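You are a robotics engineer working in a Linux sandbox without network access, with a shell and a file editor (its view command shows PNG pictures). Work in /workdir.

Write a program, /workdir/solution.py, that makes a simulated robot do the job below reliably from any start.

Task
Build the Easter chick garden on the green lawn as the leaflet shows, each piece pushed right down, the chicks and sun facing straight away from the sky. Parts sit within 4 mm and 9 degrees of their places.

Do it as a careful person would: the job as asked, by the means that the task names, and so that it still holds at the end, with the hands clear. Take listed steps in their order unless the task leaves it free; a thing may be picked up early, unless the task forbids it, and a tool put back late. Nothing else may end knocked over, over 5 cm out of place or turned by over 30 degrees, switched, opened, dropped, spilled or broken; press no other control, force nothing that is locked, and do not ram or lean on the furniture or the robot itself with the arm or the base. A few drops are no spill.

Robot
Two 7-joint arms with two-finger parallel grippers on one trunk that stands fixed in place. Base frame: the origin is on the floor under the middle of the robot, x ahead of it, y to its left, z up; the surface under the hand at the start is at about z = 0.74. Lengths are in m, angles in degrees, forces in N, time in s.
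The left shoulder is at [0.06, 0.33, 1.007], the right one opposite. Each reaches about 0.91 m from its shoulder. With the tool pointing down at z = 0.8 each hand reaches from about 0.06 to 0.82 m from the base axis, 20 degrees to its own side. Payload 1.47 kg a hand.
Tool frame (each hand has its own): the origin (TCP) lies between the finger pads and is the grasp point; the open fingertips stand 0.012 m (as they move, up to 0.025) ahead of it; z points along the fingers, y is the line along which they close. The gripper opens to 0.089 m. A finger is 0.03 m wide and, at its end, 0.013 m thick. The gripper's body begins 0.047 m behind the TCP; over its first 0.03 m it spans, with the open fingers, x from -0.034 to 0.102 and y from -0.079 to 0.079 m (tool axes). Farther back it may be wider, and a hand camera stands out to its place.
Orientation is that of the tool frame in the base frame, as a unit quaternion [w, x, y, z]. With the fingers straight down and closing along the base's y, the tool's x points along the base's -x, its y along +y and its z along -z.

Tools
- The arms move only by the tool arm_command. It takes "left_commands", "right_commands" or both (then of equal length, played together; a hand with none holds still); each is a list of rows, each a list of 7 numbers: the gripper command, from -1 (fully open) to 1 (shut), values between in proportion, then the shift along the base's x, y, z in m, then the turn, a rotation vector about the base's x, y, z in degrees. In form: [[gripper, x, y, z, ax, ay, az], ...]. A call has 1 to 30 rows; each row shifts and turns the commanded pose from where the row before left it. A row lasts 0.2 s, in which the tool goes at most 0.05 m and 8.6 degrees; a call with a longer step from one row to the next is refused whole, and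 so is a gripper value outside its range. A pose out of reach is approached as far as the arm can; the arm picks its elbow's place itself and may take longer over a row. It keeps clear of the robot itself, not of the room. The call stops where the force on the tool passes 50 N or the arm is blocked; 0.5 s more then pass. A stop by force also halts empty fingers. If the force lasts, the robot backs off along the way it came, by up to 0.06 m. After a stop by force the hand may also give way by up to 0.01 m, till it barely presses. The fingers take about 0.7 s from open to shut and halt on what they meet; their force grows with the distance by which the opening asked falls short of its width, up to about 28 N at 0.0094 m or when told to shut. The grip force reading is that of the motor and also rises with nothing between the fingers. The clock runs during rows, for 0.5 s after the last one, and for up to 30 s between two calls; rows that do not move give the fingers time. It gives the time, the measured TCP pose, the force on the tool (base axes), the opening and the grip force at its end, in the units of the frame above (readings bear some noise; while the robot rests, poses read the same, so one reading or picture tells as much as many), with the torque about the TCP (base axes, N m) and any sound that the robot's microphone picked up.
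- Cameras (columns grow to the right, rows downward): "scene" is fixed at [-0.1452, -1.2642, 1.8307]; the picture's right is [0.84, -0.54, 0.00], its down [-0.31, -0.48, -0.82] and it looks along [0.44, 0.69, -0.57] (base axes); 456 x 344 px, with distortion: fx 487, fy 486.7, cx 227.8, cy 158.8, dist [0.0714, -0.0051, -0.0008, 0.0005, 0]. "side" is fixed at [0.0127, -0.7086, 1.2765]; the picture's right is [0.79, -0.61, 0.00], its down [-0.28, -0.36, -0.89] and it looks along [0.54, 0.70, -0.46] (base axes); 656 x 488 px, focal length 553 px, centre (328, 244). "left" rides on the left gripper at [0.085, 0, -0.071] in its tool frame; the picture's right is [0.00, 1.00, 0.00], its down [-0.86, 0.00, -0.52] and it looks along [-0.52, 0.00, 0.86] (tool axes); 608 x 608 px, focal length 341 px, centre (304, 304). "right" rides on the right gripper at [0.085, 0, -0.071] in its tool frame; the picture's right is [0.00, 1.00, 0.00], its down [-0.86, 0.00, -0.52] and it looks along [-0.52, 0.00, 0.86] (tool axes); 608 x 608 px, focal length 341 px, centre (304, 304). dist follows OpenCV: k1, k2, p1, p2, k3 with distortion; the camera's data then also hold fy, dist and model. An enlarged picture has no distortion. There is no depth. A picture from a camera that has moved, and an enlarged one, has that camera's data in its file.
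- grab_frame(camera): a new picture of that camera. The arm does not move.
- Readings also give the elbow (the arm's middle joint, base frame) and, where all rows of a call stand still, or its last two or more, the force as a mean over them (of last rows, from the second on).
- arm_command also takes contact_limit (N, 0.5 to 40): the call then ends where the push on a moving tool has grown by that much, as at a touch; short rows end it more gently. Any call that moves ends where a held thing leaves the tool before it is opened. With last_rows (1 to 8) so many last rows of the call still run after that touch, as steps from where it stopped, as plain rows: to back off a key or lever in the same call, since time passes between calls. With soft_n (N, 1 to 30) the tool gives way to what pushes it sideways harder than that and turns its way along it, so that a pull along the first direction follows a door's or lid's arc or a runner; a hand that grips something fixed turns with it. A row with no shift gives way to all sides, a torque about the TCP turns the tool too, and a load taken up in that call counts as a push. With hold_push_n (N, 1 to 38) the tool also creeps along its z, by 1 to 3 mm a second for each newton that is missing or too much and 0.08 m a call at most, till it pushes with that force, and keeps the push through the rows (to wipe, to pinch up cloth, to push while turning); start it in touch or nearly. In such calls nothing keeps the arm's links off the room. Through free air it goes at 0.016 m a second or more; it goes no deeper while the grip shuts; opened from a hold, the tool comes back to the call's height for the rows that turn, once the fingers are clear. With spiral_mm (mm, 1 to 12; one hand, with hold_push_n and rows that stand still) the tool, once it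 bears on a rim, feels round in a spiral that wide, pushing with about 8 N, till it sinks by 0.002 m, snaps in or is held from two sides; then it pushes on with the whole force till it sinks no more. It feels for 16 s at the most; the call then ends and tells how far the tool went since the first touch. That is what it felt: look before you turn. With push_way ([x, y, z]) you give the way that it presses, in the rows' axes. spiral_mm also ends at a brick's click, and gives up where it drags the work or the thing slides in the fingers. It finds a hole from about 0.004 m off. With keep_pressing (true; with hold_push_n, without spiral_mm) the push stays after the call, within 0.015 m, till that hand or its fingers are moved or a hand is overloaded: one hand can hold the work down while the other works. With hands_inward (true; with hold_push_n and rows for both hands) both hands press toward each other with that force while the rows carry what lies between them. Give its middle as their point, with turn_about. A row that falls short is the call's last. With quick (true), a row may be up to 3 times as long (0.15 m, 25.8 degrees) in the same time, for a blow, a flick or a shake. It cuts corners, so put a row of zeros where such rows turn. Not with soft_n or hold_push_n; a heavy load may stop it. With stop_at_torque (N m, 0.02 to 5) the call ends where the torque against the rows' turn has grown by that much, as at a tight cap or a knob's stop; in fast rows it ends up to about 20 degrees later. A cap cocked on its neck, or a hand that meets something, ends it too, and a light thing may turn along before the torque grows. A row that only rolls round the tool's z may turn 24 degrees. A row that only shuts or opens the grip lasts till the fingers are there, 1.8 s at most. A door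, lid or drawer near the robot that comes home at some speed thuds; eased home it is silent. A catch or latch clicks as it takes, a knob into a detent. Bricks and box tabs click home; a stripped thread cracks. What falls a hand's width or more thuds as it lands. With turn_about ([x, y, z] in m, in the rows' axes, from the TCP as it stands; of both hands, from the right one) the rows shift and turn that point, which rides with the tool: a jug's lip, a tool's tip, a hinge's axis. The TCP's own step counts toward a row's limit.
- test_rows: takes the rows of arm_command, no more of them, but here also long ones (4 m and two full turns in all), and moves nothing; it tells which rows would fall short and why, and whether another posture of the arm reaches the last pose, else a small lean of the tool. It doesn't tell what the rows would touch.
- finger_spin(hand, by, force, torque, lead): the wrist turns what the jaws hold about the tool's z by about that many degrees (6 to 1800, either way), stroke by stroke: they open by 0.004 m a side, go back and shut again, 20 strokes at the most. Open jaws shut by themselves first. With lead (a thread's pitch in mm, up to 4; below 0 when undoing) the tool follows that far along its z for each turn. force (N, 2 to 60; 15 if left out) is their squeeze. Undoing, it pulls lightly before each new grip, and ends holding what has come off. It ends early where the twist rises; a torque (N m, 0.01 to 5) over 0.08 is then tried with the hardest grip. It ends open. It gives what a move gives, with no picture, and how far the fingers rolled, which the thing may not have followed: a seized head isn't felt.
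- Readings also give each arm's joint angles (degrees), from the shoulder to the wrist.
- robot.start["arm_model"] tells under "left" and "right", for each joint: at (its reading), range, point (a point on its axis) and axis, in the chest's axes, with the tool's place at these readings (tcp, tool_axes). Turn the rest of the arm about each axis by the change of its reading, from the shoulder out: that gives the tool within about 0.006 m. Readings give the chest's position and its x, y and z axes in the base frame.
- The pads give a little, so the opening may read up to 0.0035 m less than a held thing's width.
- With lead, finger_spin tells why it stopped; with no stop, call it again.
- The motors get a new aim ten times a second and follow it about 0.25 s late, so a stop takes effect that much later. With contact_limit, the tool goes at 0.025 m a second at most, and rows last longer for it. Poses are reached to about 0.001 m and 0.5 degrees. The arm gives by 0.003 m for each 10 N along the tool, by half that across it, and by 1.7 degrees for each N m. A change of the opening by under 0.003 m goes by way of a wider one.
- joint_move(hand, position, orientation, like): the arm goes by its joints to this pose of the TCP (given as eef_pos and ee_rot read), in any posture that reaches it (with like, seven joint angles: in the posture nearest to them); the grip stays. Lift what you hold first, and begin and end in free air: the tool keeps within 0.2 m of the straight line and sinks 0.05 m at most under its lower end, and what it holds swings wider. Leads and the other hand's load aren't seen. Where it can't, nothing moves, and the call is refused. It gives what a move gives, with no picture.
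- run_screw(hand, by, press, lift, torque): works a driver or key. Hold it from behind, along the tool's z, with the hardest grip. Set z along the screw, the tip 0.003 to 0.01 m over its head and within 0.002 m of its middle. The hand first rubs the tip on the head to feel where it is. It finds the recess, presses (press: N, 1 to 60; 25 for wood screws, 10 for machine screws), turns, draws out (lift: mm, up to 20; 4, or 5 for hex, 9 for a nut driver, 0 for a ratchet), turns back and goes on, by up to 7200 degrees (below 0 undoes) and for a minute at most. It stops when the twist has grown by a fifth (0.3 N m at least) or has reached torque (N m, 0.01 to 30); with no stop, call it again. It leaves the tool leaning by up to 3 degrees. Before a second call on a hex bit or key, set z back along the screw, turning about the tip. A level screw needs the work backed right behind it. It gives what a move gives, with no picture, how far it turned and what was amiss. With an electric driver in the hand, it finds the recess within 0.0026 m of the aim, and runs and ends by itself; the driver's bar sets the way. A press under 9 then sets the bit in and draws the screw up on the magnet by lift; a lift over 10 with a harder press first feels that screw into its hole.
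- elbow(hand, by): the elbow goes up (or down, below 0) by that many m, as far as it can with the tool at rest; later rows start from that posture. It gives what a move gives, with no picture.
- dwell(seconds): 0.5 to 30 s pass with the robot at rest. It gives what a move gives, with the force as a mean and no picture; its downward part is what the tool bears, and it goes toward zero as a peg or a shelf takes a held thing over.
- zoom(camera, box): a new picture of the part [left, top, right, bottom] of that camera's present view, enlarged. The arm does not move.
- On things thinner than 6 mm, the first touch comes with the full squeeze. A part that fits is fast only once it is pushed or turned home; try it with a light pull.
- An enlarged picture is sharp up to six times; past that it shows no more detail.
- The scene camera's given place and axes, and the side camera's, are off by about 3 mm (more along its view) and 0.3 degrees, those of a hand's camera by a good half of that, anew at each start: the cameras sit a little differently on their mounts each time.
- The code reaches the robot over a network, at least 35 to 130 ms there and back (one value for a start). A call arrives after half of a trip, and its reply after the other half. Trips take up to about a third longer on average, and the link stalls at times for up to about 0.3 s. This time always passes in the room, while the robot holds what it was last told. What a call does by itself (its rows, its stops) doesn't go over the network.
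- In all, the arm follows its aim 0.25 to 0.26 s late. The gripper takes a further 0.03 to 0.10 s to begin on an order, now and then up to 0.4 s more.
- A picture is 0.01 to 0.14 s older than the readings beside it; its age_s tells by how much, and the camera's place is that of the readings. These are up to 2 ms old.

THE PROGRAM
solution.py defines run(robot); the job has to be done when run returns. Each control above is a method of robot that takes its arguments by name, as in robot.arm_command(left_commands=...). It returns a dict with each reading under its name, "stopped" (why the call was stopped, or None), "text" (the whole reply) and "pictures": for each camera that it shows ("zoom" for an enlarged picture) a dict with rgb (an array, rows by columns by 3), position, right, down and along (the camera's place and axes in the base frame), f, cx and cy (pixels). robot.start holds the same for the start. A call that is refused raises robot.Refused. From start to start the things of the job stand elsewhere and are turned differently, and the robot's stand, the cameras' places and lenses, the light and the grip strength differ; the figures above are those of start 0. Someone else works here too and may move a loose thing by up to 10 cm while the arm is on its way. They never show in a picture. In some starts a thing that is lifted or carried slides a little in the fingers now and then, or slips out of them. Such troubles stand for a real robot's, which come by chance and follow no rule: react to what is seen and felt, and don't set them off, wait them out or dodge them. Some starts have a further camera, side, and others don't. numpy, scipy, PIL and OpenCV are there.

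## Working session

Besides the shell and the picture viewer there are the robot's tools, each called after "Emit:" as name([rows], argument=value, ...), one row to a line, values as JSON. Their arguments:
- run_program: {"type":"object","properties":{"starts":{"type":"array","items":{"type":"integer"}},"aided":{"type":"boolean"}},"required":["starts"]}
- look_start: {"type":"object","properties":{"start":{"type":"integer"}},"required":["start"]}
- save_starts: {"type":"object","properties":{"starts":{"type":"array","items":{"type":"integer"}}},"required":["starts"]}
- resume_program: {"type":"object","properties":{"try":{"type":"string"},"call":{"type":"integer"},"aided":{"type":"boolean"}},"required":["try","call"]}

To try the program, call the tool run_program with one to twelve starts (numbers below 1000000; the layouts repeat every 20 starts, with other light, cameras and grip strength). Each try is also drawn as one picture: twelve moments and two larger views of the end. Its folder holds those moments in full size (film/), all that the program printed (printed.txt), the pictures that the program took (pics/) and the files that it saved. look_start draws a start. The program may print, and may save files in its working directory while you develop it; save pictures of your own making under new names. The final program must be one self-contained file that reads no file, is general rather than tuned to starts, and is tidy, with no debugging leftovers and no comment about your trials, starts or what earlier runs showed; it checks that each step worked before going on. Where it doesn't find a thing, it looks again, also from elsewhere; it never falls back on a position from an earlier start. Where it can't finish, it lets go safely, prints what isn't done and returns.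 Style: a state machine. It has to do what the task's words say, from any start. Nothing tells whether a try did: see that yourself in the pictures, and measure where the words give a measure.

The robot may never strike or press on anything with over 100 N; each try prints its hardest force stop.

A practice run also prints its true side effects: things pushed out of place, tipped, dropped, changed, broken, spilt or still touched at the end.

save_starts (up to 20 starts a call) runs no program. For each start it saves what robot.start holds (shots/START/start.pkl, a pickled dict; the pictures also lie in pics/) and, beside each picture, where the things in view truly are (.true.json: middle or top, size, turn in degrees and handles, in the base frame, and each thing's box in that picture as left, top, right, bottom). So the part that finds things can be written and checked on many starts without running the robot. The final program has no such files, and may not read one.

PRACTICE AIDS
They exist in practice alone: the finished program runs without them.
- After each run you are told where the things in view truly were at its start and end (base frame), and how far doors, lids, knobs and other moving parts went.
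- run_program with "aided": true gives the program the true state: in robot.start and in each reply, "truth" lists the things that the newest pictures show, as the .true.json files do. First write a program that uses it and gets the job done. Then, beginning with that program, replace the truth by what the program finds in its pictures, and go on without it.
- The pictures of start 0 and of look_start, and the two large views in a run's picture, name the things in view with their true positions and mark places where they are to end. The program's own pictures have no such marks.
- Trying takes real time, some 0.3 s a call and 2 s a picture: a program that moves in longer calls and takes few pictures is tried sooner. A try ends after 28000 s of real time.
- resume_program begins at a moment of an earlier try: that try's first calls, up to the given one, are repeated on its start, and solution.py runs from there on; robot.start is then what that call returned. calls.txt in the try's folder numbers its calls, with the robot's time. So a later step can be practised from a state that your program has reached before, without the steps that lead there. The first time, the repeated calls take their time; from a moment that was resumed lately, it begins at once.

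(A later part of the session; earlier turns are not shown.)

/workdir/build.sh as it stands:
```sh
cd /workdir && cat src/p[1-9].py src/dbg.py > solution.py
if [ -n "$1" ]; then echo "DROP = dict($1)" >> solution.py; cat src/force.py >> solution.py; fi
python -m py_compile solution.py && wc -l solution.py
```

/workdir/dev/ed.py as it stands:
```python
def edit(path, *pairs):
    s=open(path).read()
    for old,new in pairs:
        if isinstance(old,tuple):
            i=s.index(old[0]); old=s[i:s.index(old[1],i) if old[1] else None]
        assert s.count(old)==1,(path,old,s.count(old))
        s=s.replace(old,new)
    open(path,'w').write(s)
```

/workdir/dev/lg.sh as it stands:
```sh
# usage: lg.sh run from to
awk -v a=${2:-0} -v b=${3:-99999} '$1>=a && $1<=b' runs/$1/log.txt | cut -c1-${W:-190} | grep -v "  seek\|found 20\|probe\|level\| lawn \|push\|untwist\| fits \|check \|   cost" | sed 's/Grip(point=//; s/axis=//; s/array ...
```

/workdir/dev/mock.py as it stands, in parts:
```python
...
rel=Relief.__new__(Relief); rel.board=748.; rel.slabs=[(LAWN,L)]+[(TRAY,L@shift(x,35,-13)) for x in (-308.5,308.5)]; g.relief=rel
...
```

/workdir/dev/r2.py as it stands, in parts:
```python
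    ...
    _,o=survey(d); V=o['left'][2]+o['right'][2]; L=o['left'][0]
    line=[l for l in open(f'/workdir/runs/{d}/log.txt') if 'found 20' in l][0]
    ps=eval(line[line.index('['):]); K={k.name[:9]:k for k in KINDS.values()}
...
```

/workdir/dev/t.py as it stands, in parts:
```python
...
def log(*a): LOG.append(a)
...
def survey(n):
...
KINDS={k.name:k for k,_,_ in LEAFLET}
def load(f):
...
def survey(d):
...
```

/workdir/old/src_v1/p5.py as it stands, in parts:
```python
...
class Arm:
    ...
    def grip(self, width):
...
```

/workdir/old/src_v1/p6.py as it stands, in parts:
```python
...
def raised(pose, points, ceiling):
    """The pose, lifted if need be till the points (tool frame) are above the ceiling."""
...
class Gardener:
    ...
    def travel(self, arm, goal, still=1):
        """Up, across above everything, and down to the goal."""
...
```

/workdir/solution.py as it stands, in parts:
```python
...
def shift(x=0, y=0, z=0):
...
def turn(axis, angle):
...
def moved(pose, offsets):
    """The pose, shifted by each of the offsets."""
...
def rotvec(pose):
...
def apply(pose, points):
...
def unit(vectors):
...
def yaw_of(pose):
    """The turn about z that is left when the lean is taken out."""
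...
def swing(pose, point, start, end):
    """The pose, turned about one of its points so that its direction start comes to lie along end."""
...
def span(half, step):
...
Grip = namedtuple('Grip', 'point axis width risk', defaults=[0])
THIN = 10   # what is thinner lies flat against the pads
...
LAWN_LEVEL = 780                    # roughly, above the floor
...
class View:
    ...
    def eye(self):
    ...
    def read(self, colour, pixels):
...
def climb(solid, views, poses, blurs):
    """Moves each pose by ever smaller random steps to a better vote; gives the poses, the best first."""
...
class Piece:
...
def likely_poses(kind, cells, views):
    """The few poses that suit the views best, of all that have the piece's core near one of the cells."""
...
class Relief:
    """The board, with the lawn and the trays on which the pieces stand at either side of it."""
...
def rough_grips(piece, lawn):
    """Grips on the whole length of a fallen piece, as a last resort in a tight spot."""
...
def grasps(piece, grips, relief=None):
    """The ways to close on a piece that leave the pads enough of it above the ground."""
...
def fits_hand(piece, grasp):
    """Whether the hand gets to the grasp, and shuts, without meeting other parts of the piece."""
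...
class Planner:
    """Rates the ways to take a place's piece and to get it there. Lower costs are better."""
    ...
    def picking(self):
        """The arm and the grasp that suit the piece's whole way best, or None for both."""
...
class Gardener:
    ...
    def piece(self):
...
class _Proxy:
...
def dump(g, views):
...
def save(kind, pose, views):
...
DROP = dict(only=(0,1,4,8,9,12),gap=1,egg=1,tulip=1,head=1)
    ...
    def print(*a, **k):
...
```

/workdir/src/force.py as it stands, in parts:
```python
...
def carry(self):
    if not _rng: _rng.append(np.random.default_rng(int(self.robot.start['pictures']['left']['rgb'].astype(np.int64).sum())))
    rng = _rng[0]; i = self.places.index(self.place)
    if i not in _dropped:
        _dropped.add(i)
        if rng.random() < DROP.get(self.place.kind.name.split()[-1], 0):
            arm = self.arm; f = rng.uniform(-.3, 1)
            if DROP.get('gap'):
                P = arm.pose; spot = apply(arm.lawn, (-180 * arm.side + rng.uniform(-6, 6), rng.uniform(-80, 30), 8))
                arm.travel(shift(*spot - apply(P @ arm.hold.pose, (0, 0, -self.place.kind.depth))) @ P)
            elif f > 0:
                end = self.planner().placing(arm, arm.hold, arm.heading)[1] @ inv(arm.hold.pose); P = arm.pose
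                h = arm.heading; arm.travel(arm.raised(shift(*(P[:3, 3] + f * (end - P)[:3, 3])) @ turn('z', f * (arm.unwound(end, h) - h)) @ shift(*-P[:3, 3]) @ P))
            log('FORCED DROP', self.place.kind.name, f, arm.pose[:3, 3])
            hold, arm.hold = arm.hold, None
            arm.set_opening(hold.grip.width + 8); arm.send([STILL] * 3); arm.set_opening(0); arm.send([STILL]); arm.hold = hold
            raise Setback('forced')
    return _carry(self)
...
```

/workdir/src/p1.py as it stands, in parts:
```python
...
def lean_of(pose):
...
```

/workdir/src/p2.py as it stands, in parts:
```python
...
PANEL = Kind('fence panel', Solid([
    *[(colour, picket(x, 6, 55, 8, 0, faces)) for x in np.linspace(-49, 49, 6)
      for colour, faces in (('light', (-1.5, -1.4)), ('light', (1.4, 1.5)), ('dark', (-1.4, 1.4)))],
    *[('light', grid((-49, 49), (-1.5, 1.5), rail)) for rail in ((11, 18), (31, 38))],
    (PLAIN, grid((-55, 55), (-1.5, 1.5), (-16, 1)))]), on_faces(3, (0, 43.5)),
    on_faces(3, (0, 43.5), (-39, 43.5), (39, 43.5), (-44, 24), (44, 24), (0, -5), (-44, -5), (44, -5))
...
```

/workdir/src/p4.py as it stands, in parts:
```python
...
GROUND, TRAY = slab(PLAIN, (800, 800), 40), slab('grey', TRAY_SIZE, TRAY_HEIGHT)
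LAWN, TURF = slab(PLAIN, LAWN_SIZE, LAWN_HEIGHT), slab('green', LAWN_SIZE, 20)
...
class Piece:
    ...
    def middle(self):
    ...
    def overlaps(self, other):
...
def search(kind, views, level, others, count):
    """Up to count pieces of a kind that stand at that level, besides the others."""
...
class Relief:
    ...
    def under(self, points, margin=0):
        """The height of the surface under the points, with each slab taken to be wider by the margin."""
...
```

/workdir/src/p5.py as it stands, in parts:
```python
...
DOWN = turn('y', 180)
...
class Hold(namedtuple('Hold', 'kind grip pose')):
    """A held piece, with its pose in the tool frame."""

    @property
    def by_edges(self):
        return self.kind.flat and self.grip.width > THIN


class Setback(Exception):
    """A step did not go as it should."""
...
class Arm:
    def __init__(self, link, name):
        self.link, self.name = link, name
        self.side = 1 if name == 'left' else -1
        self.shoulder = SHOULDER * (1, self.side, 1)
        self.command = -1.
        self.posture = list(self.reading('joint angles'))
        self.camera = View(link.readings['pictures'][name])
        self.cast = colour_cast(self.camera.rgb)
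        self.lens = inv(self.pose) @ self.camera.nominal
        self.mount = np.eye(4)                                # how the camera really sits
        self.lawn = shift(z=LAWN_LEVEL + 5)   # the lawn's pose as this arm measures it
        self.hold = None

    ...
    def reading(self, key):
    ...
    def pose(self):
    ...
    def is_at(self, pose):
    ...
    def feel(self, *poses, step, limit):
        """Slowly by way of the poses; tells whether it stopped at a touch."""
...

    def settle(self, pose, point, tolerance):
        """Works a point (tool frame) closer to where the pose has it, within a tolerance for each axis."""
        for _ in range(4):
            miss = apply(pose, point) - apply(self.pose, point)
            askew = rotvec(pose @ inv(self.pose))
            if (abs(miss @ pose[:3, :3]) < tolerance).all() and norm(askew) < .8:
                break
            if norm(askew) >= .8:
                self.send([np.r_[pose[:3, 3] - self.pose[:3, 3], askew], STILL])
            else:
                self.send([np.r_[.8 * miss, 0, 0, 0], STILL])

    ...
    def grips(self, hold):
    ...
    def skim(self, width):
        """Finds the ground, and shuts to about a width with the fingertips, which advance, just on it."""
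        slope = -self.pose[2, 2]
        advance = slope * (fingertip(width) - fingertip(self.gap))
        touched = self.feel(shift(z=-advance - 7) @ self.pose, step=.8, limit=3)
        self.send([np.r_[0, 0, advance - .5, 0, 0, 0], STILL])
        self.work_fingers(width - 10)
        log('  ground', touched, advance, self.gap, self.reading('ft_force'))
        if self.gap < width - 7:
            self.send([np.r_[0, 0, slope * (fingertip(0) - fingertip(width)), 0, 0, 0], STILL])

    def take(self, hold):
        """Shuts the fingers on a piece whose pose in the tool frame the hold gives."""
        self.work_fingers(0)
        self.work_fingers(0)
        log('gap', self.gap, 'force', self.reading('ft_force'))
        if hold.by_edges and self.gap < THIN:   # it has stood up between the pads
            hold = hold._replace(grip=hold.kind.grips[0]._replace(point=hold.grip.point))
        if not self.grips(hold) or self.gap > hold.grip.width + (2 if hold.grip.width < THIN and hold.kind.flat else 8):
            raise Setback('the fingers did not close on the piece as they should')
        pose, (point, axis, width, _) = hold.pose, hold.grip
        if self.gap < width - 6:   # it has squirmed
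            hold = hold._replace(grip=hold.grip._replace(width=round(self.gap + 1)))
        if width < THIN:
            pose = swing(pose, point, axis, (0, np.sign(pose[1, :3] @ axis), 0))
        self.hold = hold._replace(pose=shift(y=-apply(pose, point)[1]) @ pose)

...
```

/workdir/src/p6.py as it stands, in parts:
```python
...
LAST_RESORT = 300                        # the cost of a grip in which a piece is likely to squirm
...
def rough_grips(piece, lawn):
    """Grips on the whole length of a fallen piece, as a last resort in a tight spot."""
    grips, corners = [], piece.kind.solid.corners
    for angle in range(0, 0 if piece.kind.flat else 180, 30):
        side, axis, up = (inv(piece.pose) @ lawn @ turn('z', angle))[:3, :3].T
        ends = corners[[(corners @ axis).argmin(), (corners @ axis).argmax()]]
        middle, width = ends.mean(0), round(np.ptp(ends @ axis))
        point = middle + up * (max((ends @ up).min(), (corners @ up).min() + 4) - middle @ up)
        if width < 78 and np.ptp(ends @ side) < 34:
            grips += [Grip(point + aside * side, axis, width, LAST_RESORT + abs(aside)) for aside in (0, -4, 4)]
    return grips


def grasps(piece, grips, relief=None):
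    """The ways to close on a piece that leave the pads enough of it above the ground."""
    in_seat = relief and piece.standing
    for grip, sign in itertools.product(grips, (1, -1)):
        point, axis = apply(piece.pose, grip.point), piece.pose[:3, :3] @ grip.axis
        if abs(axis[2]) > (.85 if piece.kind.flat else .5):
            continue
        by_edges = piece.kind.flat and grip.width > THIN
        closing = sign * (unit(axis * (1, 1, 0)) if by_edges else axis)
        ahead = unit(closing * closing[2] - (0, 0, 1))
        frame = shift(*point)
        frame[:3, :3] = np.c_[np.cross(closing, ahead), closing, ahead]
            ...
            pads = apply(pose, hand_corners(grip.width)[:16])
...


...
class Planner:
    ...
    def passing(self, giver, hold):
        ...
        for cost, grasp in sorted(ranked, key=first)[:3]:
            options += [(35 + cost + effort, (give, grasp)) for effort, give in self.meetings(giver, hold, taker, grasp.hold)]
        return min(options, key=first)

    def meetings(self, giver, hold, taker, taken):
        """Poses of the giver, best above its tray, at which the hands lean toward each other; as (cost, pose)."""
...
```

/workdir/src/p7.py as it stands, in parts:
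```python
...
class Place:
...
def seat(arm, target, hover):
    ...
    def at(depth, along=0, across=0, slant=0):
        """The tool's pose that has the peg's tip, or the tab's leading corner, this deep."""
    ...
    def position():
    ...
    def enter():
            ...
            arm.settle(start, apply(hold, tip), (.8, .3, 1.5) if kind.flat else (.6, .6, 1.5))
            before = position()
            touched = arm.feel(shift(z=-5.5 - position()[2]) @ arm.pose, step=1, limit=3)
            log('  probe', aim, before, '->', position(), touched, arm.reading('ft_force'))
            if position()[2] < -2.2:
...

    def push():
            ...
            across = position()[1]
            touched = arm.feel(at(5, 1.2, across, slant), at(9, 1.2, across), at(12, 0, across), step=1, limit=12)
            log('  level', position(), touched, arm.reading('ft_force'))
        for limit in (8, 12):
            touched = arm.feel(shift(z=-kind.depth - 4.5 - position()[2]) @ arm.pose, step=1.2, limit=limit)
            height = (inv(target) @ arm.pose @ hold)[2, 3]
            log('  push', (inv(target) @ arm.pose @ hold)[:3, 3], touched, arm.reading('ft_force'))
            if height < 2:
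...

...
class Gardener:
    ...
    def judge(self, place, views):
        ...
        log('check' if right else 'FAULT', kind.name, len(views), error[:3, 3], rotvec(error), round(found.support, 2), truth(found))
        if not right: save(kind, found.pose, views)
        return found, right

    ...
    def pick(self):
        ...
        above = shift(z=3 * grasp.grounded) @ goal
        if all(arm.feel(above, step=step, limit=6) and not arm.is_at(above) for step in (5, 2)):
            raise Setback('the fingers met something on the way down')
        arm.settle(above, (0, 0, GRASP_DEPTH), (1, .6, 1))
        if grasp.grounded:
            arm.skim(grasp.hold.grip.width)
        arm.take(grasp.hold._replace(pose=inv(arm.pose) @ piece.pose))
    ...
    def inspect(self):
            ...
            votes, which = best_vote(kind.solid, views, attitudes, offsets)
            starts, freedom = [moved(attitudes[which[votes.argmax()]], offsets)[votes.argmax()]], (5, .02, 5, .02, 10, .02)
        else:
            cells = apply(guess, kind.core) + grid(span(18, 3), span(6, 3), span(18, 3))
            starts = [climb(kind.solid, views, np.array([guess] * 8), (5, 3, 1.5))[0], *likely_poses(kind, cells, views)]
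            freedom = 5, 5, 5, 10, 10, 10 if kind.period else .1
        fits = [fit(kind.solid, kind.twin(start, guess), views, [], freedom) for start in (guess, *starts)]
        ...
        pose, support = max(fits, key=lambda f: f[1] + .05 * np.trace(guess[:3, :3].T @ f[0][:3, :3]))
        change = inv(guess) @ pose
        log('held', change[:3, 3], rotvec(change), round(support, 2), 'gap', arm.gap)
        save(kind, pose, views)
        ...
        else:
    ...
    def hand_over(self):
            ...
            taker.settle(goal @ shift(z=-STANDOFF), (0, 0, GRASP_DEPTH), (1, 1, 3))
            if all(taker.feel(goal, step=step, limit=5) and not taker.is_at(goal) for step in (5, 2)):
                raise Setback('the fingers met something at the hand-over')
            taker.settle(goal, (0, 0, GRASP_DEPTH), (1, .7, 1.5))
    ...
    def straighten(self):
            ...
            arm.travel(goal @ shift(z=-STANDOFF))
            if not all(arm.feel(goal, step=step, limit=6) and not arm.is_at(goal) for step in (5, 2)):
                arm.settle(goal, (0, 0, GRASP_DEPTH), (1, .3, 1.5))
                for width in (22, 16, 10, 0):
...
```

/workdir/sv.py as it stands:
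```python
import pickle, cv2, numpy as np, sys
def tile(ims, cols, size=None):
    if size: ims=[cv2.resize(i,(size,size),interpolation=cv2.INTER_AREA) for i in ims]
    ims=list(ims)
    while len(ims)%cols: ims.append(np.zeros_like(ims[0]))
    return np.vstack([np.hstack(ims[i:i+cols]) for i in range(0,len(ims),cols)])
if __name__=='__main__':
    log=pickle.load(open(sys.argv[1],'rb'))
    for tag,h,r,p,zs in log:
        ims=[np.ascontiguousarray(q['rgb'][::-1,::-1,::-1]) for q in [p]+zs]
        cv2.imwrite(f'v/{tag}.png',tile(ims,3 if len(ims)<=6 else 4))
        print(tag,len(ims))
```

```bash
cd /workdir/dev; cat > m9.py <<'E'
from t import *
import pickle
import solution as S
d=sys.argv[1]
_,o=survey(d); V=o['left'][2]+o['right'][2]; L=o['right'][0]
line=[l for l in open(f'/workdir/runs/{d}/log.txt') if 'found 20' in l][0]
ps=eval(line[line.index('['):]); K={k.name[:9]:k for k in KINDS.values()}
pieces=[Piece(K[n],shift(x,y,z)@turn('z',a)) for n,x,y,z,a in ps]
for L in (o['left'][0],o['right'][0]):
    r=Relief(L,V,pieces); print([(p[:3,3].round(1),round(yaw_of(p),2)) for _,p in r.slabs])
pickle.dump([p for _,p in r.slabs],open('/tmp/slabs.pkl','wb'))
E
python m9.py 022_start76
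cat > m10.py <<'E'
from mock import *
D=pickle.load(open('/workdir/runs/022_start76/dump_1260.2.pkl','rb'))
sl=pickle.load(open('/tmp/slabs.pkl','rb'))
ch=D['lawn'][0]@inv(shift(544.3,-24.6,780.6)@turn('z',-90)); print(ch[:3,3],[l[:3,3] for l in D['lawn']])
for a,l in zip(g.arms,D['lawn']): a.lawn=l
K={p.kind.name:p.kind for p in g.places}
others=[Piece(K[n],P,1) for n,P in D['pieces']]
for dy in (0,-1.4):
  rel.slabs=[(s,shift(0,dy,0)@p) for (s,_),p in zip(rel.slabs,sl)]
  p=g.places[8]
  for up in (-.05,-.1,-.14):
    T=swing(np.eye(4),(0,0,0),(0,0,1),unit(np.array([1,up,.02]))); T=shift(*np.array([577.9,-195.2,759.7])-apply(T,p.kind.solid.middle))@T
    p.piece.pose=T; p.piece.stray=True
    pl=Planner(g.arms,p,others,rel); a,gr=pl.picking(); print(dy,up,gr and (gr.cost,gr.hold.grip))
    rg=rough_grips(p.piece,L); G=list(grasps(p.piece,rg,rel)); print('  ',len(rg),[x.width for x in rg][::3],len(G),sum(fits_hand(p.piece,x) for x in G))
E
python m10.py
```

```text
[(array([544.3, -24.6, 780.6]), np.float64(-89.96)), (array([579.3, 282.2, 767.8]), np.float64(-89.97)), (array([ 579.1, -331.1,  767.4]), np.float64(-90.13))]
[(array([544.8, -24.2, 781.4]), np.float64(-90.08)), (array([579.7, 281.9, 768.8]), np.float64(-89.99)), (array([ 579.1, -330.9,  767.9]), np.float64(-90.11))]
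[-0.3 -2.5  0.4] [array([544.5, -26.1, 780.6]), array([545. , -25.7, 781.4])]
0 -0.05 (np.float64(311.9495844875349), Grip(point=array([ 1.8, -0.3, 19.2]), axis=array([0., 0., 1.]), width=71, risk=304))
   12 [70, 65, 23, 67] 26 26
0 -0.1 (np.float64(311.9495844875349), Grip(point=array([ 1.3, -0.2, 19.4]), axis=array([0. , 0.1, 1. ]), width=71, risk=304))
   12 [71, 63, 23, 68] 26 26
0 -0.14 (np.float64(311.94958448753465), Grip(point=array([ 0.9, -0.2, 19.5]), axis=array([0. , 0.1, 1. ]), width=71, risk=304))
   9 [71, 23, 69] 26 26
-1.4 -0.05 (np.float64(311.9495844875349), Grip(point=array([ 1.8, -0.3, 19.2]), axis=array([0., 0., 1.]), width=71, risk=304))
   12 [70, 65, 23, 67] 20 20
-1.4 -0.1 (np.float64(311.9495844875349), Grip(point=array([ 1.3, -0.2, 19.4]), axis=array([0. , 0.1, 1. ]), width=71, risk=304))
   12 [71, 63, 23, 68] 20 20
-1.4 -0.14 (np.float64(311.94958448753465), Grip(point=array([ 0.9, -0.2, 19.5]), axis=array([0. , 0.1, 1. ]), width=71, risk=304))
   9 [71, 23, 69] 20 20
```

```bash
cd /workdir; cat > /tmp/e1.py <<'E'
exec(open('dev/ed.py').read())
edit('src/p5.py',
("""    @property
    def shape(self):""", """    @property
    def pressed(self):
        return norm(self.reading('ft_force')) > 5

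    @property
    def shape(self):"""),
("""    def settle(self, pose, point, tolerance):""", """    def approach(self, goal, limit):
        \"\"\"Feels its way to the goal, more slowly after a first touch; tells whether it got there.\"\"\"
        return any(not self.feel(goal, step=step, limit=limit) or self.is_at(goal) for step in (5, 2))

    def settle(self, pose, point, tolerance):"""),
("""            if (abs(miss @ pose[:3, :3]) < tolerance).all() and norm(askew) < .8:
""", """            if self.pressed or (abs(miss @ pose[:3, :3]) < tolerance).all() and norm(askew) < .8:
"""),
("        touched = self.feel(shift(z=-advance - 7)", "        self.feel(shift(z=-advance - 7)"),
("log('  ground', touched, advance,", "log('  ground', advance,"),
("""        self.mount = np.eye(4)                                # how the camera really sits
        self.lawn = shift(z=LAWN_LEVEL + 5)   # the lawn's pose as this arm measures it
""", """        self.mount = np.eye(4)                # how the camera really sits
        self.lawn = shift(z=LAWN_LEVEL + 5)   # the lawn's pose as this arm measures it
"""),
("""        if not self.grips(hold) or self.gap > hold.grip.width + (2 if hold.grip.width < THIN and hold.kind.flat else 8):
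            raise Setback('the fingers did not close on the piece as they should')
        pose, (point, axis, width, _) = hold.pose, hold.grip
""", """        pose, (point, axis, width, _) = hold.pose, hold.grip
        if not self.grips(hold) or self.gap > width + (2 if width < THIN and hold.kind.flat else 8):
            raise Setback('the fingers did not close on the piece as they should')
"""))
edit('src/p6.py',
("""            grips += [Grip(point + aside * side, axis, width, LAST_RESORT + abs(aside)) for aside in (0, -4, 4)]
""", """            grips += [Grip(point + aside * side, axis, width, LAST_RESORT + abs(aside)) for aside in span(8, 4)]
"""),
("""            options += [(35 + cost + effort, (give, grasp)) for effort, give in self.meetings(giver, hold, taker, grasp.hold)]
""", """            options += [(35 + cost + effort, (give, grasp))
                        for effort, give in self.meetings(giver, hold, taker, grasp.hold)]
"""))
edit('src/p7.py',
("""            before = position()
            touched = arm.feel(shift(z=-5.5""", """            arm.feel(shift(z=-5.5"""),
("log('  probe', aim, before, '->', position(), touched, ", "log('  probe', aim, position(), "),
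("            touched = arm.feel(at(5, 1.2", "            arm.feel(at(5, 1.2"),
("log('  level', position(), touched, ", "log('  level', position(), "),
("            touched = arm.feel(shift(z=-kind.depth", "            arm.feel(shift(z=-kind.depth"),
("[:3, 3], touched, arm.reading", "[:3, 3], arm.reading"),
("""        if all(arm.feel(above, step=step, limit=6) and not arm.is_at(above) for step in (5, 2)):
""", """        if not arm.approach(above, limit=6):
"""),
("        if grasp.grounded:\n", "        if grasp.grounded or arm.pressed:\n"),
("""            if all(taker.feel(goal, step=step, limit=5) and not taker.is_at(goal) for step in (5, 2)):
""", """            if not taker.approach(goal, limit=5):
"""),
("""            if not all(arm.feel(goal, step=step, limit=6) and not arm.is_at(goal) for step in (5, 2)):
""", """            if arm.approach(goal, limit=6):
"""),
("""        change = inv(guess) @ pose
        log('held', change[:3, 3], rotvec(change),""", """        log('held', (inv(guess) @ pose)[:3, 3], rotvec(inv(guess) @ pose),"""),
("""            starts, freedom = [moved(attitudes[which[votes.argmax()]], offsets)[votes.argmax()]], (5, .02, 5, .02, 10, .02)
""", """            starts = [shift(*offsets[votes.argmax()]) @ attitudes[which[votes.argmax()]]]
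            freedom = 5, .02, 5, .02, 10, .02
"""),
("""            starts = [climb(kind.solid, views, np.array([guess] * 8), (5, 3, 1.5))[0], *likely_poses(kind, cells, views)]
""", """            nearby = climb(kind.solid, views, np.array([guess] * 8), (5, 3, 1.5))[0]
            starts = [nearby, *likely_poses(kind, cells, views)]
"""),
("        if not right: save(kind, found.pose, views)\n", "        save(kind, found.pose, views) if not right else None\n"))
E
python /tmp/e1.py
cat > final.sh <<'E'
cd /workdir && cat src/p[1-9].py | grep -v -E '^\s*(log|save|dump)\(' > solution.py
python -m py_compile solution.py && wc -l solution.py
E
sh final.sh; awk 'length>120{print FILENAME": "FNR": "length}' solution.py; grep -n -E "\b(log|save|dump|truth|pickle|open)\(" solution.py; python -m pyflakes solution.py 2>&1 | head; cat dev/names.py | head -20; sh build.sh; cd dev; python m10.py | grep -v "^  "
```

```text
1930 solution.py
python3.13: No module named pyflakes
import ast,sys,builtins
src=open('/workdir/solution.py').read(); tree=ast.parse(src)
defined=set(dir(builtins))
for n in ast.walk(tree):
    if isinstance(n,(ast.FunctionDef,ast.ClassDef)): defined.add(n.name)
    elif isinstance(n,ast.Name) and isinstance(n.ctx,ast.Store): defined.add(n.id)
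    elif isinstance(n,ast.arg): defined.add(n.arg)
    elif isinstance(n,ast.alias): defined.add((n.asname or n.name).split('.')[0])
    elif isinstance(n,ast.ExceptHandler) and n.name: defined.add(n.name)
used={n.id for n in ast.walk(tree) if isinstance(n,ast.Name) and isinstance(n.ctx,ast.Load)}
attrs={n.attr for n in ast.walk(tree) if isinstance(n,ast.Attribute)}
print('undefined',used-defined)
print('unused',[n.name for n in ast.walk(tree) if isinstance(n,(ast.FunctionDef,ast.ClassDef)) and n.name not in used|attrs and not n.name.startswith('__')])
print('unused names',{n.id for n in ast.walk(tree) if isinstance(n,ast.Name) and isinstance(n.ctx,ast.Store)}-used)
2011 solution.py
[-0.3 -2.5  0.4] [array([544.5, -26.1, 780.6]), array([545. , -25.7, 781.4])]
0 -0.05 (np.float64(311.9495844875349), Grip(point=array([ 1.8, -0.3, 19.2]), axis=array([0., 0., 1.]), width=71, risk=np.int64(304)))
0 -0.1 (np.float64(311.9495844875349), Grip(point=array([ 1.3, -0.2, 19.4]), axis=array([0. , 0.1, 1. ]), width=71, risk=np.int64(304)))
0 -0.14 (np.float64(311.94958448753465), Grip(point=array([ 0.9, -0.2, 19.5]), axis=array([0. , 0.1, 1. ]), width=71, risk=np.int64(304)))
-1.4 -0.05 (np.float64(311.9495844875349), Grip(point=array([ 1.8, -0.3, 19.2]), axis=array([0., 0., 1.]), width=71, risk=np.int64(304)))
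-1.4 -0.1 (np.float64(311.9495844875349), Grip(point=array([ 1.3, -0.2, 19.4]), axis=array([0. , 0.1, 1. ]), width=71, risk=np.int64(304)))
-1.4 -0.14 (np.float64(311.94958448753465), Grip(point=array([ 0.9, -0.2, 19.5]), axis=array([0. , 0.1, 1. ]), width=71, risk=np.int64(304)))
```

```bash
cd /workdir; sh build.sh "nest=.25,egg=.3,sun=.25,tulip=.14,body=.15,head=.25,wicket=.25,panel=.2"
```

```text
2059 solution.py
```

Emit:
run_program(starts=[79,80,81,82,83], aided=true)

```text
start 79: the program ran to its end; ended at 2016 s after 840 calls; force stops 0; side effects: garden egg on the floor; picture: runs/023_start79/film.png
truly, at the start (base frame, m): sky backdrop middle [0.58, 0.367, 0.822], turned 0.0 degrees; foam sun middle [0.71, 0.215, 0.825], turned -90.0 degrees; picket panel middle [0.655, 0.321, 0.787], turned 0.0 degrees; picket panel middle [0.505, 0.321, 0.787], turned 0.0 degrees; picket panel middle [0.655, 0.276, 0.787], turned 0.0 degrees; picket panel middle [0.505, 0.276, 0.787], turned 0.0 degrees; card wicket middle [0.639, 0.215, 0.787], turned -90.0 degrees; raffia nest middle [0.55, 0.212, 0.772], turned -90.0 degrees; striped egg middle [0.46, 0.212, 0.783], turned -90.0 degrees; foam tulip middle [0.456, -0.405, 0.787], turned -90.0 degrees; foam tulip middle [0.58, -0.405, 0.787], turned -90.0 degrees; foam tulip middle [0.704, -0.405, 0.787], turned -90.0 degrees; foam tulip middle [0.518, -0.405, 0.787], turned -90.0 degrees; foam tulip middle [0.642, -0.405, 0.787], turned -90.0 degrees; chick body middle [0.471, -0.261, 0.783], turned -70.0 degrees; chick head middle [0.466, -0.337, 0.776], turned -120.0 degrees
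truly, at the end (base frame, m): sky backdrop middle [0.643, -0.024, 0.835], turned -90.0 degrees; foam sun middle [0.614, -0.133, 0.838], turned -88.0 degrees; picket panel middle [0.54, -0.173, 0.8], turned 0.0 degrees; picket panel middle [0.447, -0.113, 0.8], turned -90.0 degrees; picket panel middle [0.54, 0.123, 0.8], turned 0.0 degrees; picket panel middle [0.447, 0.063, 0.8], turned 90.0 degrees; card wicket middle [0.447, -0.024, 0.8], turned -90.0 degrees; raffia nest middle [0.595, -0.021, 0.785], turned -90.0 degrees; striped egg middle [0.19, 0.201, 0.015], turned -89.0 degrees; foam tulip middle [0.485, -0.137, 0.8], turned -90.0 degrees; foam tulip middle [0.608, 0.038, 0.8], turned -90.0 degrees; foam tulip middle [0.605, -0.079, 0.8], turned -90.0 degrees; foam tulip middle [0.485, 0.087, 0.8], turned -90.0 degrees; foam tulip middle [0.605, 0.087, 0.8], turned -89.0 degrees; chick body middle [0.542, -0.097, 0.796], turned -91.0 degrees; chick head middle [0.536, -0.097, 0.833], turned -90.0 degrees
Setback in carry: forced
Setback in find: the egg was not found
Setback in find: the egg was not found
Setback in carry: forced
Setback in pick: the piece has left the fingers
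Setback in carry: forced
Setback in pick: the left arm stopped: stopped in row 2 (left hand): the held thing left the tool; the commanded pose is now the measured one
Not done: the egg at [-4. 50.] on the lawn
end 2016.0 setbacks ['forced', 'the egg was not found', 'the egg was not found', 'forced', 'the piece has left the fingers', 'forced', 'the left arm stopped: stopped in row 2 (left hand)']

start 80: the program ran to its end; ended at 1506 s after 669 calls; force stops 0; side effects: none; picture: runs/023_start80/film.png
truly, at the start (base frame, m): sky backdrop middle [0.58, 0.367, 0.822], turned 0.0 degrees; foam sun middle [0.71, 0.215, 0.825], turned -90.0 degrees; picket panel middle [0.655, 0.321, 0.787], turned 0.0 degrees; picket panel middle [0.505, 0.321, 0.787], turned 0.0 degrees; picket panel middle [0.655, 0.276, 0.787], turned 0.0 degrees; picket panel middle [0.505, 0.276, 0.787], turned 0.0 degrees; card wicket middle [0.639, 0.215, 0.787], turned -90.0 degrees; raffia nest middle [0.55, 0.212, 0.772], turned -90.0 degrees; striped egg middle [0.46, 0.212, 0.783], turned -90.0 degrees; foam tulip middle [0.456, -0.405, 0.787], turned -90.0 degrees; foam tulip middle [0.58, -0.405, 0.787], turned -90.0 degrees; foam tulip middle [0.704, -0.405, 0.787], turned -90.0 degrees; foam tulip middle [0.518, -0.405, 0.787], turned -90.0 degrees; foam tulip middle [0.642, -0.405, 0.787], turned -90.0 degrees; chick body middle [0.471, -0.262, 0.783], turned -70.0 degrees; chick head middle [0.466, -0.338, 0.776], turned -120.0 degrees
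truly, at the end (base frame, m): sky backdrop middle [0.644, -0.024, 0.835], turned -90.0 degrees; foam sun middle [0.613, -0.132, 0.838], turned -91.0 degrees; picket panel middle [0.54, -0.173, 0.8], turned 0.0 degrees; picket panel middle [0.447, -0.113, 0.8], turned -90.0 degrees; picket panel middle [0.54, 0.124, 0.8], turned 0.0 degrees; picket panel middle [0.447, 0.063, 0.8], turned 90.0 degrees; card wicket middle [0.448, -0.024, 0.8], turned -90.0 degrees; raffia nest middle [0.595, -0.02, 0.785], turned -89.0 degrees; striped egg middle [0.595, -0.02, 0.81], turned -90.0 degrees; foam tulip middle [0.487, -0.138, 0.8], turned -91.0 degrees; foam tulip middle [0.607, 0.037, 0.8], turned -90.0 degrees; foam tulip middle [0.606, -0.079, 0.8], turned -90.0 degrees; foam tulip middle [0.485, 0.088, 0.8], turned -90.0 degrees; foam tulip middle [0.606, 0.088, 0.8], turned -90.0 degrees; chick body middle [0.542, -0.097, 0.796], turned -91.0 degrees; chick head middle [0.536, -0.097, 0.833], turned -90.0 degrees
Setback in carry: forced
Setback in carry: forced
end 1506.1 setbacks ['forced', 'forced']

start 81: the program ran to its end; ended at 1976 s after 789 calls; force stops 0; side effects: none; picture: runs/023_start81/film.png
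truly, at the start (base frame, m): sky backdrop middle [0.58, 0.367, 0.822], turned 0.0 degrees; foam sun middle [0.71, 0.215, 0.825], turned -90.0 degrees; picket panel middle [0.655, 0.321, 0.787], turned 0.0 degrees; picket panel middle [0.505, 0.321, 0.787], turned 0.0 degrees; picket panel middle [0.655, 0.276, 0.787], turned 0.0 degrees; picket panel middle [0.505, 0.276, 0.787], turned 0.0 degrees; card wicket middle [0.639, 0.215, 0.787], turned -90.0 degrees; raffia nest middle [0.55, 0.212, 0.772], turned -90.0 degrees; striped egg middle [0.46, 0.212, 0.783], turned -90.0 degrees; foam tulip middle [0.456, -0.405, 0.787], turned -90.0 degrees; foam tulip middle [0.58, -0.405, 0.787], turned -90.0 degrees; foam tulip middle [0.704, -0.405, 0.787], turned -90.0 degrees; foam tulip middle [0.518, -0.405, 0.787], turned -90.0 degrees; foam tulip middle [0.642, -0.405, 0.787], turned -90.0 degrees; chick body middle [0.471, -0.262, 0.783], turned -70.0 degrees; chick head middle [0.466, -0.338, 0.776], turned -120.0 degrees
truly, at the end (base frame, m): sky backdrop middle [0.643, -0.024, 0.835], turned -90.0 degrees; foam sun middle [0.614, -0.133, 0.838], turned -90.0 degrees; picket panel middle [0.54, -0.173, 0.8], turned 0.0 degrees; picket panel middle [0.448, -0.113, 0.8], turned 90.0 degrees; picket panel middle [0.54, 0.124, 0.8], turned 0.0 degrees; picket panel middle [0.447, 0.064, 0.8], turned -90.0 degrees; card wicket middle [0.447, -0.025, 0.8], turned -90.0 degrees; raffia nest middle [0.595, -0.02, 0.785], turned 3.0 degrees; striped egg middle [0.595, -0.02, 0.81], turned -90.0 degrees; foam tulip middle [0.485, -0.136, 0.8], turned -90.0 degrees; foam tulip middle [0.607, 0.038, 0.8], turned -90.0 degrees; foam tulip middle [0.607, -0.081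, 0.8], turned 163.0 degrees; foam tulip middle [0.485, 0.088, 0.8], turned -90.0 degrees; foam tulip middle [0.606, 0.087, 0.8], turned -90.0 degrees; chick body middle [0.542, -0.097, 0.796], turned -90.0 degrees; chick head middle [0.536, -0.097, 0.833], turned -90.0 degrees
Setback in carry: forced
Setback in carry: forced
Setback in carry: forced
end 1975.8 setbacks ['forced', 'forced', 'forced']

start 82: the program ran to its end; ended at 1522 s after 646 calls; force stops 0; side effects: none; picture: runs/023_start82/film.png
truly, at the start (base frame, m): sky backdrop middle [0.58, 0.367, 0.822], turned 0.0 degrees; foam sun middle [0.71, 0.215, 0.825], turned -90.0 degrees; picket panel middle [0.655, 0.321, 0.787], turned 0.0 degrees; picket panel middle [0.505, 0.321, 0.787], turned 0.0 degrees; picket panel middle [0.655, 0.276, 0.787], turned 0.0 degrees; picket panel middle [0.505, 0.276, 0.787], turned 0.0 degrees; card wicket middle [0.639, 0.215, 0.787], turned -90.0 degrees; raffia nest middle [0.55, 0.212, 0.772], turned -90.0 degrees; striped egg middle [0.46, 0.212, 0.783], turned -90.0 degrees; foam tulip middle [0.456, -0.405, 0.787], turned -90.0 degrees; foam tulip middle [0.58, -0.405, 0.787], turned -90.0 degrees; foam tulip middle [0.704, -0.405, 0.787], turned -90.0 degrees; foam tulip middle [0.518, -0.405, 0.787], turned -90.0 degrees; foam tulip middle [0.642, -0.405, 0.787], turned -90.0 degrees; chick body middle [0.471, -0.261, 0.783], turned -70.0 degrees; chick head middle [0.466, -0.337, 0.776], turned -120.0 degrees
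truly, at the end (base frame, m): sky backdrop middle [0.643, -0.025, 0.835], turned -90.0 degrees; foam sun middle [0.614, -0.133, 0.838], turned -92.0 degrees; picket panel middle [0.54, -0.173, 0.8], turned 0.0 degrees; picket panel middle [0.446, -0.114, 0.8], turned 90.0 degrees; picket panel middle [0.6, 0.168, 0.776], turned 0.0 degrees; picket panel middle [0.447, 0.062, 0.8], turned 90.0 degrees; card wicket middle [0.447, -0.026, 0.8], turned -90.0 degrees; raffia nest middle [0.595, -0.021, 0.785], turned -91.0 degrees; striped egg middle [0.595, -0.022, 0.81], turned -89.0 degrees; foam tulip middle [0.484, -0.135, 0.8], turned -95.0 degrees; foam tulip middle [0.607, 0.038, 0.8], turned -89.0 degrees; foam tulip middle [0.605, -0.08, 0.8], turned -90.0 degrees; foam tulip middle [0.484, 0.087, 0.8], turned -90.0 degrees; foam tulip middle [0.605, 0.087, 0.8], turned -90.0 degrees; chick body middle [0.541, -0.097, 0.796], turned -93.0 degrees; chick head middle [0.535, -0.096, 0.833], turned -90.0 degrees
Setback in carry: forced
Setback in carry: forced
Not done: the fence panel at [-148.   -5.] on the lawn
end 1522.3 setbacks ['forced', 'forced']

start 83: the program ran to its end; ended at 2476 s after 1022 calls; force stops 0; side effects: none; picture: runs/023_start83/film.png
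truly, at the start (base frame, m): sky backdrop middle [0.58, 0.367, 0.822], turned 0.0 degrees; foam sun middle [0.71, 0.215, 0.825], turned -90.0 degrees; picket panel middle [0.655, 0.321, 0.787], turned 0.0 degrees; picket panel middle [0.505, 0.321, 0.787], turned 0.0 degrees; picket panel middle [0.655, 0.276, 0.787], turned 0.0 degrees; picket panel middle [0.505, 0.276, 0.787], turned 0.0 degrees; card wicket middle [0.639, 0.215, 0.787], turned -90.0 degrees; raffia nest middle [0.55, 0.212, 0.772], turned -90.0 degrees; striped egg middle [0.46, 0.212, 0.783], turned -90.0 degrees; foam tulip middle [0.456, -0.405, 0.787], turned -90.0 degrees; foam tulip middle [0.58, -0.405, 0.787], turned -90.0 degrees; foam tulip middle [0.704, -0.405, 0.787], turned -90.0 degrees; foam tulip middle [0.518, -0.405, 0.787], turned -90.0 degrees; foam tulip middle [0.642, -0.405, 0.787], turned -90.0 degrees; chick body middle [0.471, -0.261, 0.783], turned -70.0 degrees; chick head middle [0.466, -0.337, 0.776], turned -120.0 degrees
truly, at the end (base frame, m): sky backdrop middle [0.643, -0.025, 0.835], turned -90.0 degrees; foam sun middle [0.612, -0.132, 0.838], turned -90.0 degrees; picket panel middle [0.539, -0.171, 0.8], turned 0.0 degrees; picket panel middle [0.447, -0.113, 0.8], turned 90.0 degrees; picket panel middle [0.54, 0.122, 0.8], turned 0.0 degrees; picket panel middle [0.447, 0.063, 0.8], turned 90.0 degrees; card wicket middle [0.447, -0.024, 0.8], turned -90.0 degrees; raffia nest middle [0.595, -0.021, 0.785], turned -91.0 degrees; striped egg middle [0.595, -0.021, 0.81], turned -90.0 degrees; foam tulip middle [0.485, -0.136, 0.8], turned -90.0 degrees; foam tulip middle [0.607, 0.037, 0.8], turned 168.0 degrees; foam tulip middle [0.607, -0.078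, 0.8], turned -105.0 degrees; foam tulip middle [0.484, 0.089, 0.8], turned -90.0 degrees; foam tulip middle [0.605, 0.088, 0.8], turned -84.0 degrees; chick body middle [0.541, -0.097, 0.796], turned -89.0 degrees; chick head middle [0.535, -0.097, 0.833], turned -90.0 degrees
Setback in carry: forced
Setback in carry: forced
Setback in carry: forced
Setback in carry: forced
Setback in carry: forced
end 2476.4 setbacks ['forced', 'forced', 'forced', 'forced', 'forced']
```

```bash
cd /workdir; W=200 sh dev/lg.sh 023_start82 | grep -A14 "FORCED DROP fence" | head -32; echo; W=200 sh dev/lg.sh 023_start79 | grep -A3 "FORCED DROP egg"; cd dev; python tr.py ../runs/023_start79 62 72 egg; ls ../runs/023_start82/fit*panel* 
```

```text
 1292 #579 FORCED DROP fence panel 0.47 [ 600.7 204.5 1001.2]
 1294 #581 SETBACK carry forced
 1295 #582 gap 0.0 at [ 600.7 204.6 1001.2]
 1295 #582 == fence panel [-148. -5. 0.] lost 1
 1323 #591 realign [-0.6 -0.4 0. ] [-0. -0. 0.3] 0.6
 1405 #610 found [600.7 169.1 774.7] up [ 0. -1. 0.2] front [ 0. -0.2 -1. ] 0.76 true [-0.7 -1.1 1.3] yaw -0 tilt 79
 1405 #610 == fence panel [-148. -5. 0.] 1
 1405 #610 no room []
 1405 #610 == fence panel [148. -5. 0.] 0
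 1440 #614 pick left cost 0.0 heading 180.0 lean 25.0 (0, 0, 43.5), (0, 1, 0), width=3, risk=0) False seen True [-0.1 -0.1 -0. ] 0.37
 1447 #619 gap 2.6 force [0.7, -3.5, 0.2]
 1450 #620 carry insert [1000.0, 1.6] False
 1479 #637 == fence panel [-148. -5. 0.] 1
 1479 #637 no room []

 170 #67 FORCED DROP egg 0.04 [465.1 203.9 973.6]
 172 #69 SETBACK carry forced
 173 #70 gap 0.1 at [465.1 203.9 973.6]
 173 #70 == egg [-4. 50. 13.5] lost 1
62 arm_ l 161.5 9 [462.6 211.  806.9] [0.2 0.4 0.2] 0.0456  ed egg[460. 212. 783.]
63 arm_ l 162.5 2 [460.8 212.4 808. ] [-0.2  0.5 -0.1] 0.0456  ed egg[460. 212. 783.]
64 arm_ l 163.6 1 [460.9 212.3 808.2] [-0.1  0.3  0.1] 0.0292  ed egg[461. 212. 783.]
65 arm_ l 164.4 1 [460.9 212.3 808.2] [0.3 0.1 0. ] 0.0292  ed egg[461. 212. 783.]
66 arm_ l 167.5 13 [460.6 212.  853. ] [-0.6 -0.3  0.4] 0.0292  ed egg[461. 212. 828.]
67 arm_ l 169.7 7 [465.1 203.9 973.6] [-0.1 -1.1  0.1] 0.0292  ed egg[465. 203. 949.]
68 arm_ l 171.0 3 [465.1 203.9 973.6] [ 0.4 -0.6  0.1] 0.0381  ed egg[182. 201.  16.]
69 arm_ l 172.2 1 [465.1 203.9 973.6] [-0.3 -0.6 -0.8] 0.0001  ed egg[190. 201.  15.]
70 arm_ l 173.3 3 [465.1 203.9 973.6] [-0.7 -0.5  0.2] 0.0001  ed egg[190. 201.  15.]
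71 arm_ l 175.7 9 [ 399.3  378.4 1035.8] [0.5 0.6 0.2] 0.0001  ed egg[190. 201.  15.]
72 arm_ r 182.2 30 [ 452.  -105.8  975.2] [ 0.3 -0.1 -0.9] 0.0884  ed egg[190. 201.  15.]
../runs/023_start82/fit_1405.0_fencepanel.jpg
```

```bash
cd /workdir; python - <<'E'
import glob,re
for f in sorted(glob.glob('runs/*/log.txt')):
    L=open(f).read().split('\n'); cur=''; forced=set(); seen=set()
    for i,l in enumerate(L):
        m=re.search(r'== (.*?) (\[.*?\])',l)
        if m: cur=m.group(1)+m.group(2)
        if 'FORCED' in l: forced.add(cur)
        if 'SETBACK' in l and ('left the' in l) and cur not in forced and cur not in seen:
            seen.add(cur); nx=[x for x in L[i:i+40] if ' found [' in x][:1]
            print(f[5:16],cur[:14].ljust(14),l.split()[3].ljust(8),re.sub(' +',' ',L[i+1][-22:]),re.sub(' +',' ',nx[0][nx[0].index('found')+5:][:48]) if nx else '')
E
python - <<'E'
from PIL import Image
im=Image.open('/workdir/runs/023_start82/fit_1405.0_fencepanel.jpg'); im.resize((im.width//2,im.height//2)).save('/workdir/v/p82.png')
E
```

```text
013_start30 fence panel le inspect  at [641.1 256.2 999.8] 
013_start34 purple tulip r inspect  [ 478.8 -29.4 1004.6] 
013_start38 fence panel le inspect  [ 637.5 300.1 1000.6] 
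019_start66 chick body[-72 pick     [ 568.5 -260. 839.7]  [ 571.2 -262.7 783.6] up [-0. 0. 1.] front [
```

View /workdir/v/p82.png

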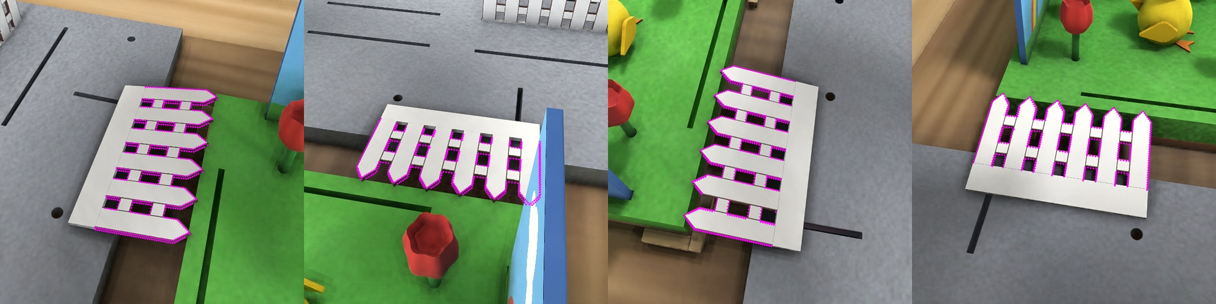

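```bash
cd /workdir; cat > /tmp/e2.py <<'E'
exec(open('dev/ed.py').read())
edit('src/p6.py',
("""    for grip, sign in itertools.product(grips, (1, -1)):
        point, axis = apply(piece.pose, grip.point), piece.pose[:3, :3] @ grip.axis
        if abs(axis[2]) > (.85 if piece.kind.flat else .5):
            continue
        by_edges = piece.kind.flat and grip.width > THIN
        closing = sign * (unit(axis * (1, 1, 0)) if by_edges else axis)
""", """    for grip, sign, level in itertools.product(grips, (1, -1), (True, False)):
        point, axis = apply(piece.pose, grip.point), piece.pose[:3, :3] @ grip.axis
        by_edges = piece.kind.flat and grip.width > THIN
        if abs(axis[2]) > (.85 if piece.kind.flat else .5) or not (by_edges if level else True):
            continue
        closing = sign * (unit(axis * (1, 1, 0)) if level else axis)
"""))
E
sed -n '/^def grasps/,/^def fits_hand/p' src/p6.py | head -12 >/dev/null
cat > dev/m11.py <<'E'
from mock import *
D=pickle.load(open('/workdir/runs/023_start82/dump_1405.0.pkl','rb'))
for a,l in zip(g.arms,D['lawn']): a.lawn=l
L=D['lawn'][0]; rel.slabs=[(LAWN,L)]+[(TRAY,L@shift(x,35,-13)) for x in (-306.3,306.3)]; rel.board=L[2,3]-33
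K={p.kind.name:p.kind for p in g.places}
others=[Piece(K[n],P,1) for n,P in D['pieces']]
p=g.places[18]; rng=np.random.default_rng(0)
def drop(xy,yaw):
    best=None
    for a in np.arange(-30,30.1,1):
      for b in np.arange(-12,12.1,2):
        T=turn('z',yaw)@turn('x',90+a)@turn('z',b); T=shift(*xy-apply(T,PANEL.solid.middle)[:2])@T; pts=apply(T,PANEL.solid.cloud)
        T=shift(z=(rel.under(pts)-pts[:,2]).max())@T; z=apply(T,PANEL.solid.middle)[2]
        if best is None or z<best[0]: best=z,T
    return best[1]
for xy,yaw in [((600.7,169.1),0)]+[((rng.uniform(490,620),rng.uniform(135,180)),rng.choice([0,180])+rng.uniform(-30,30)) for _ in range(13)]:
    p.piece.pose=drop(np.array(xy),yaw); p.piece.stray=True
    if any(p.piece.overlaps(o) for o in others): continue
    t0=time.time(); pl=Planner(g.arms,p,others,rel); a,gr=pl.picking()
    print(p.piece.middle.round(),p.piece.pose[:3,2].round(2),gr and (round(gr.cost,1),gr.hold.grip.width,gr.hold.grip.point,round(lean_of(p.piece.pose@inv(gr.hold.pose)@DOWN))),round(time.time()-t0))
E
sh build.sh; (cd dev; python m11.py); python /tmp/e2.py; sh build.sh; (cd dev; python m11.py)
```

```text
2011 solution.py
[601. 169. 766.] [ 0.  -0.9 -0.5] None 0
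[573. 147. 780.] [-0.5 -0.9  0.2] None 0
[596. 176. 769.] [ 0.1 -1.   0. ] None 0
[585. 159. 778.] [-0.3  0.9 -0.2] None 0
[490. 174. 776.] [ 0.5  0.9 -0.1] (np.float64(34.0), 71, (39.2, 0, 19.5), 0) 6
[585. 143. 780.] [ 0.  -0.9  0.3] None 0
[529. 154. 779.] [ 0.5  0.9 -0.1] None 0
[506. 165. 776.] [-0.1  1.  -0.2] None 0
[540. 180. 776.] [-0.5  0.9 -0.2] (np.float64(23.0), 71, (0, 0, 19.5), 35) 7
[579. 164. 777.] [ 0.1  1.  -0.2] None 0
[508. 167. 766.] [-0.   0.9  0.5] None 0
[530. 157. 778.] [-0.4  0.9 -0.2] None 0
[537. 161. 777.] [ 0.2  1.  -0.2] None 0
[567. 150. 779.] [-0.4  0.9 -0.2] None 0
2011 solution.py
[601. 169. 766.] [ 0.  -0.9 -0.5] None 1
[573. 147. 780.] [-0.5 -0.9  0.2] (np.float64(12.5), 71, (0, 0, 19.5), 17) 23
[596. 176. 769.] [ 0.1 -1.   0. ] None 0
[585. 159. 778.] [-0.3  0.9 -0.2] (np.float64(20.0), 71, (39.2, 0, 19.5), 9) 6
[490. 174. 776.] [ 0.5  0.9 -0.1] (np.float64(31.4), 71, (39.2, 0, 19.5), 7) 17
[585. 143. 780.] [ 0.  -0.9  0.3] None 1
[529. 154. 779.] [ 0.5  0.9 -0.1] (np.float64(20.0), 71, (-39.2, 0, 19.5), 8) 19
[506. 165. 776.] [-0.1  1.  -0.2] (np.float64(34.9), 71, (-39.2, 0, 19.5), 12) 15
[540. 180. 776.] [-0.5  0.9 -0.2] (np.float64(27.4), 71, (39.2, 0, 19.5), 9) 18
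[579. 164. 777.] [ 0.1  1.  -0.2] (np.float64(21.6), 71, (0, 0, 19.5), 12) 13
[508. 167. 766.] [-0.   0.9  0.5] None 1
[530. 157. 778.] [-0.4  0.9 -0.2] (np.float64(21.0), 71, (39.2, 0, 19.5), 10) 16
[537. 161. 777.] [ 0.2  1.  -0.2] (np.float64(24.7), 71, (-39.2, 0, 19.5), 11) 9
[567. 150. 779.] [-0.4  0.9 -0.2] (np.float64(20.0), 71, (39.2, 0, 19.5), 11) 9
```

```bash
cd /workdir; cat > /tmp/e3.py <<'E'
exec(open('dev/ed.py').read())
edit('src/p6.py', ("or not (by_edges if level else True):", "or level and not by_edges:"))
edit('src/force.py', ("""            if DROP.get('gap'):
""", """            if DROP.get('gap') == 2:
                spot = apply(arm.lawn, (-185 + rng.uniform(-35, 20), rng.uniform(-40, 50), 0))
                P = turn('z', rng.uniform(-25, 25)) @ arm.pose; P[:2, 3] = spot[:2]; P[2, 3] = arm.pose[2, 3]
                arm.travel(arm.raised(P))
            elif DROP.get('gap'):
"""))
E
python /tmp/e3.py; sh build.sh "only=(2,3,4,5,9,16,17,18,19),gap=2,panel=1"
```

```text
2063 solution.py
```

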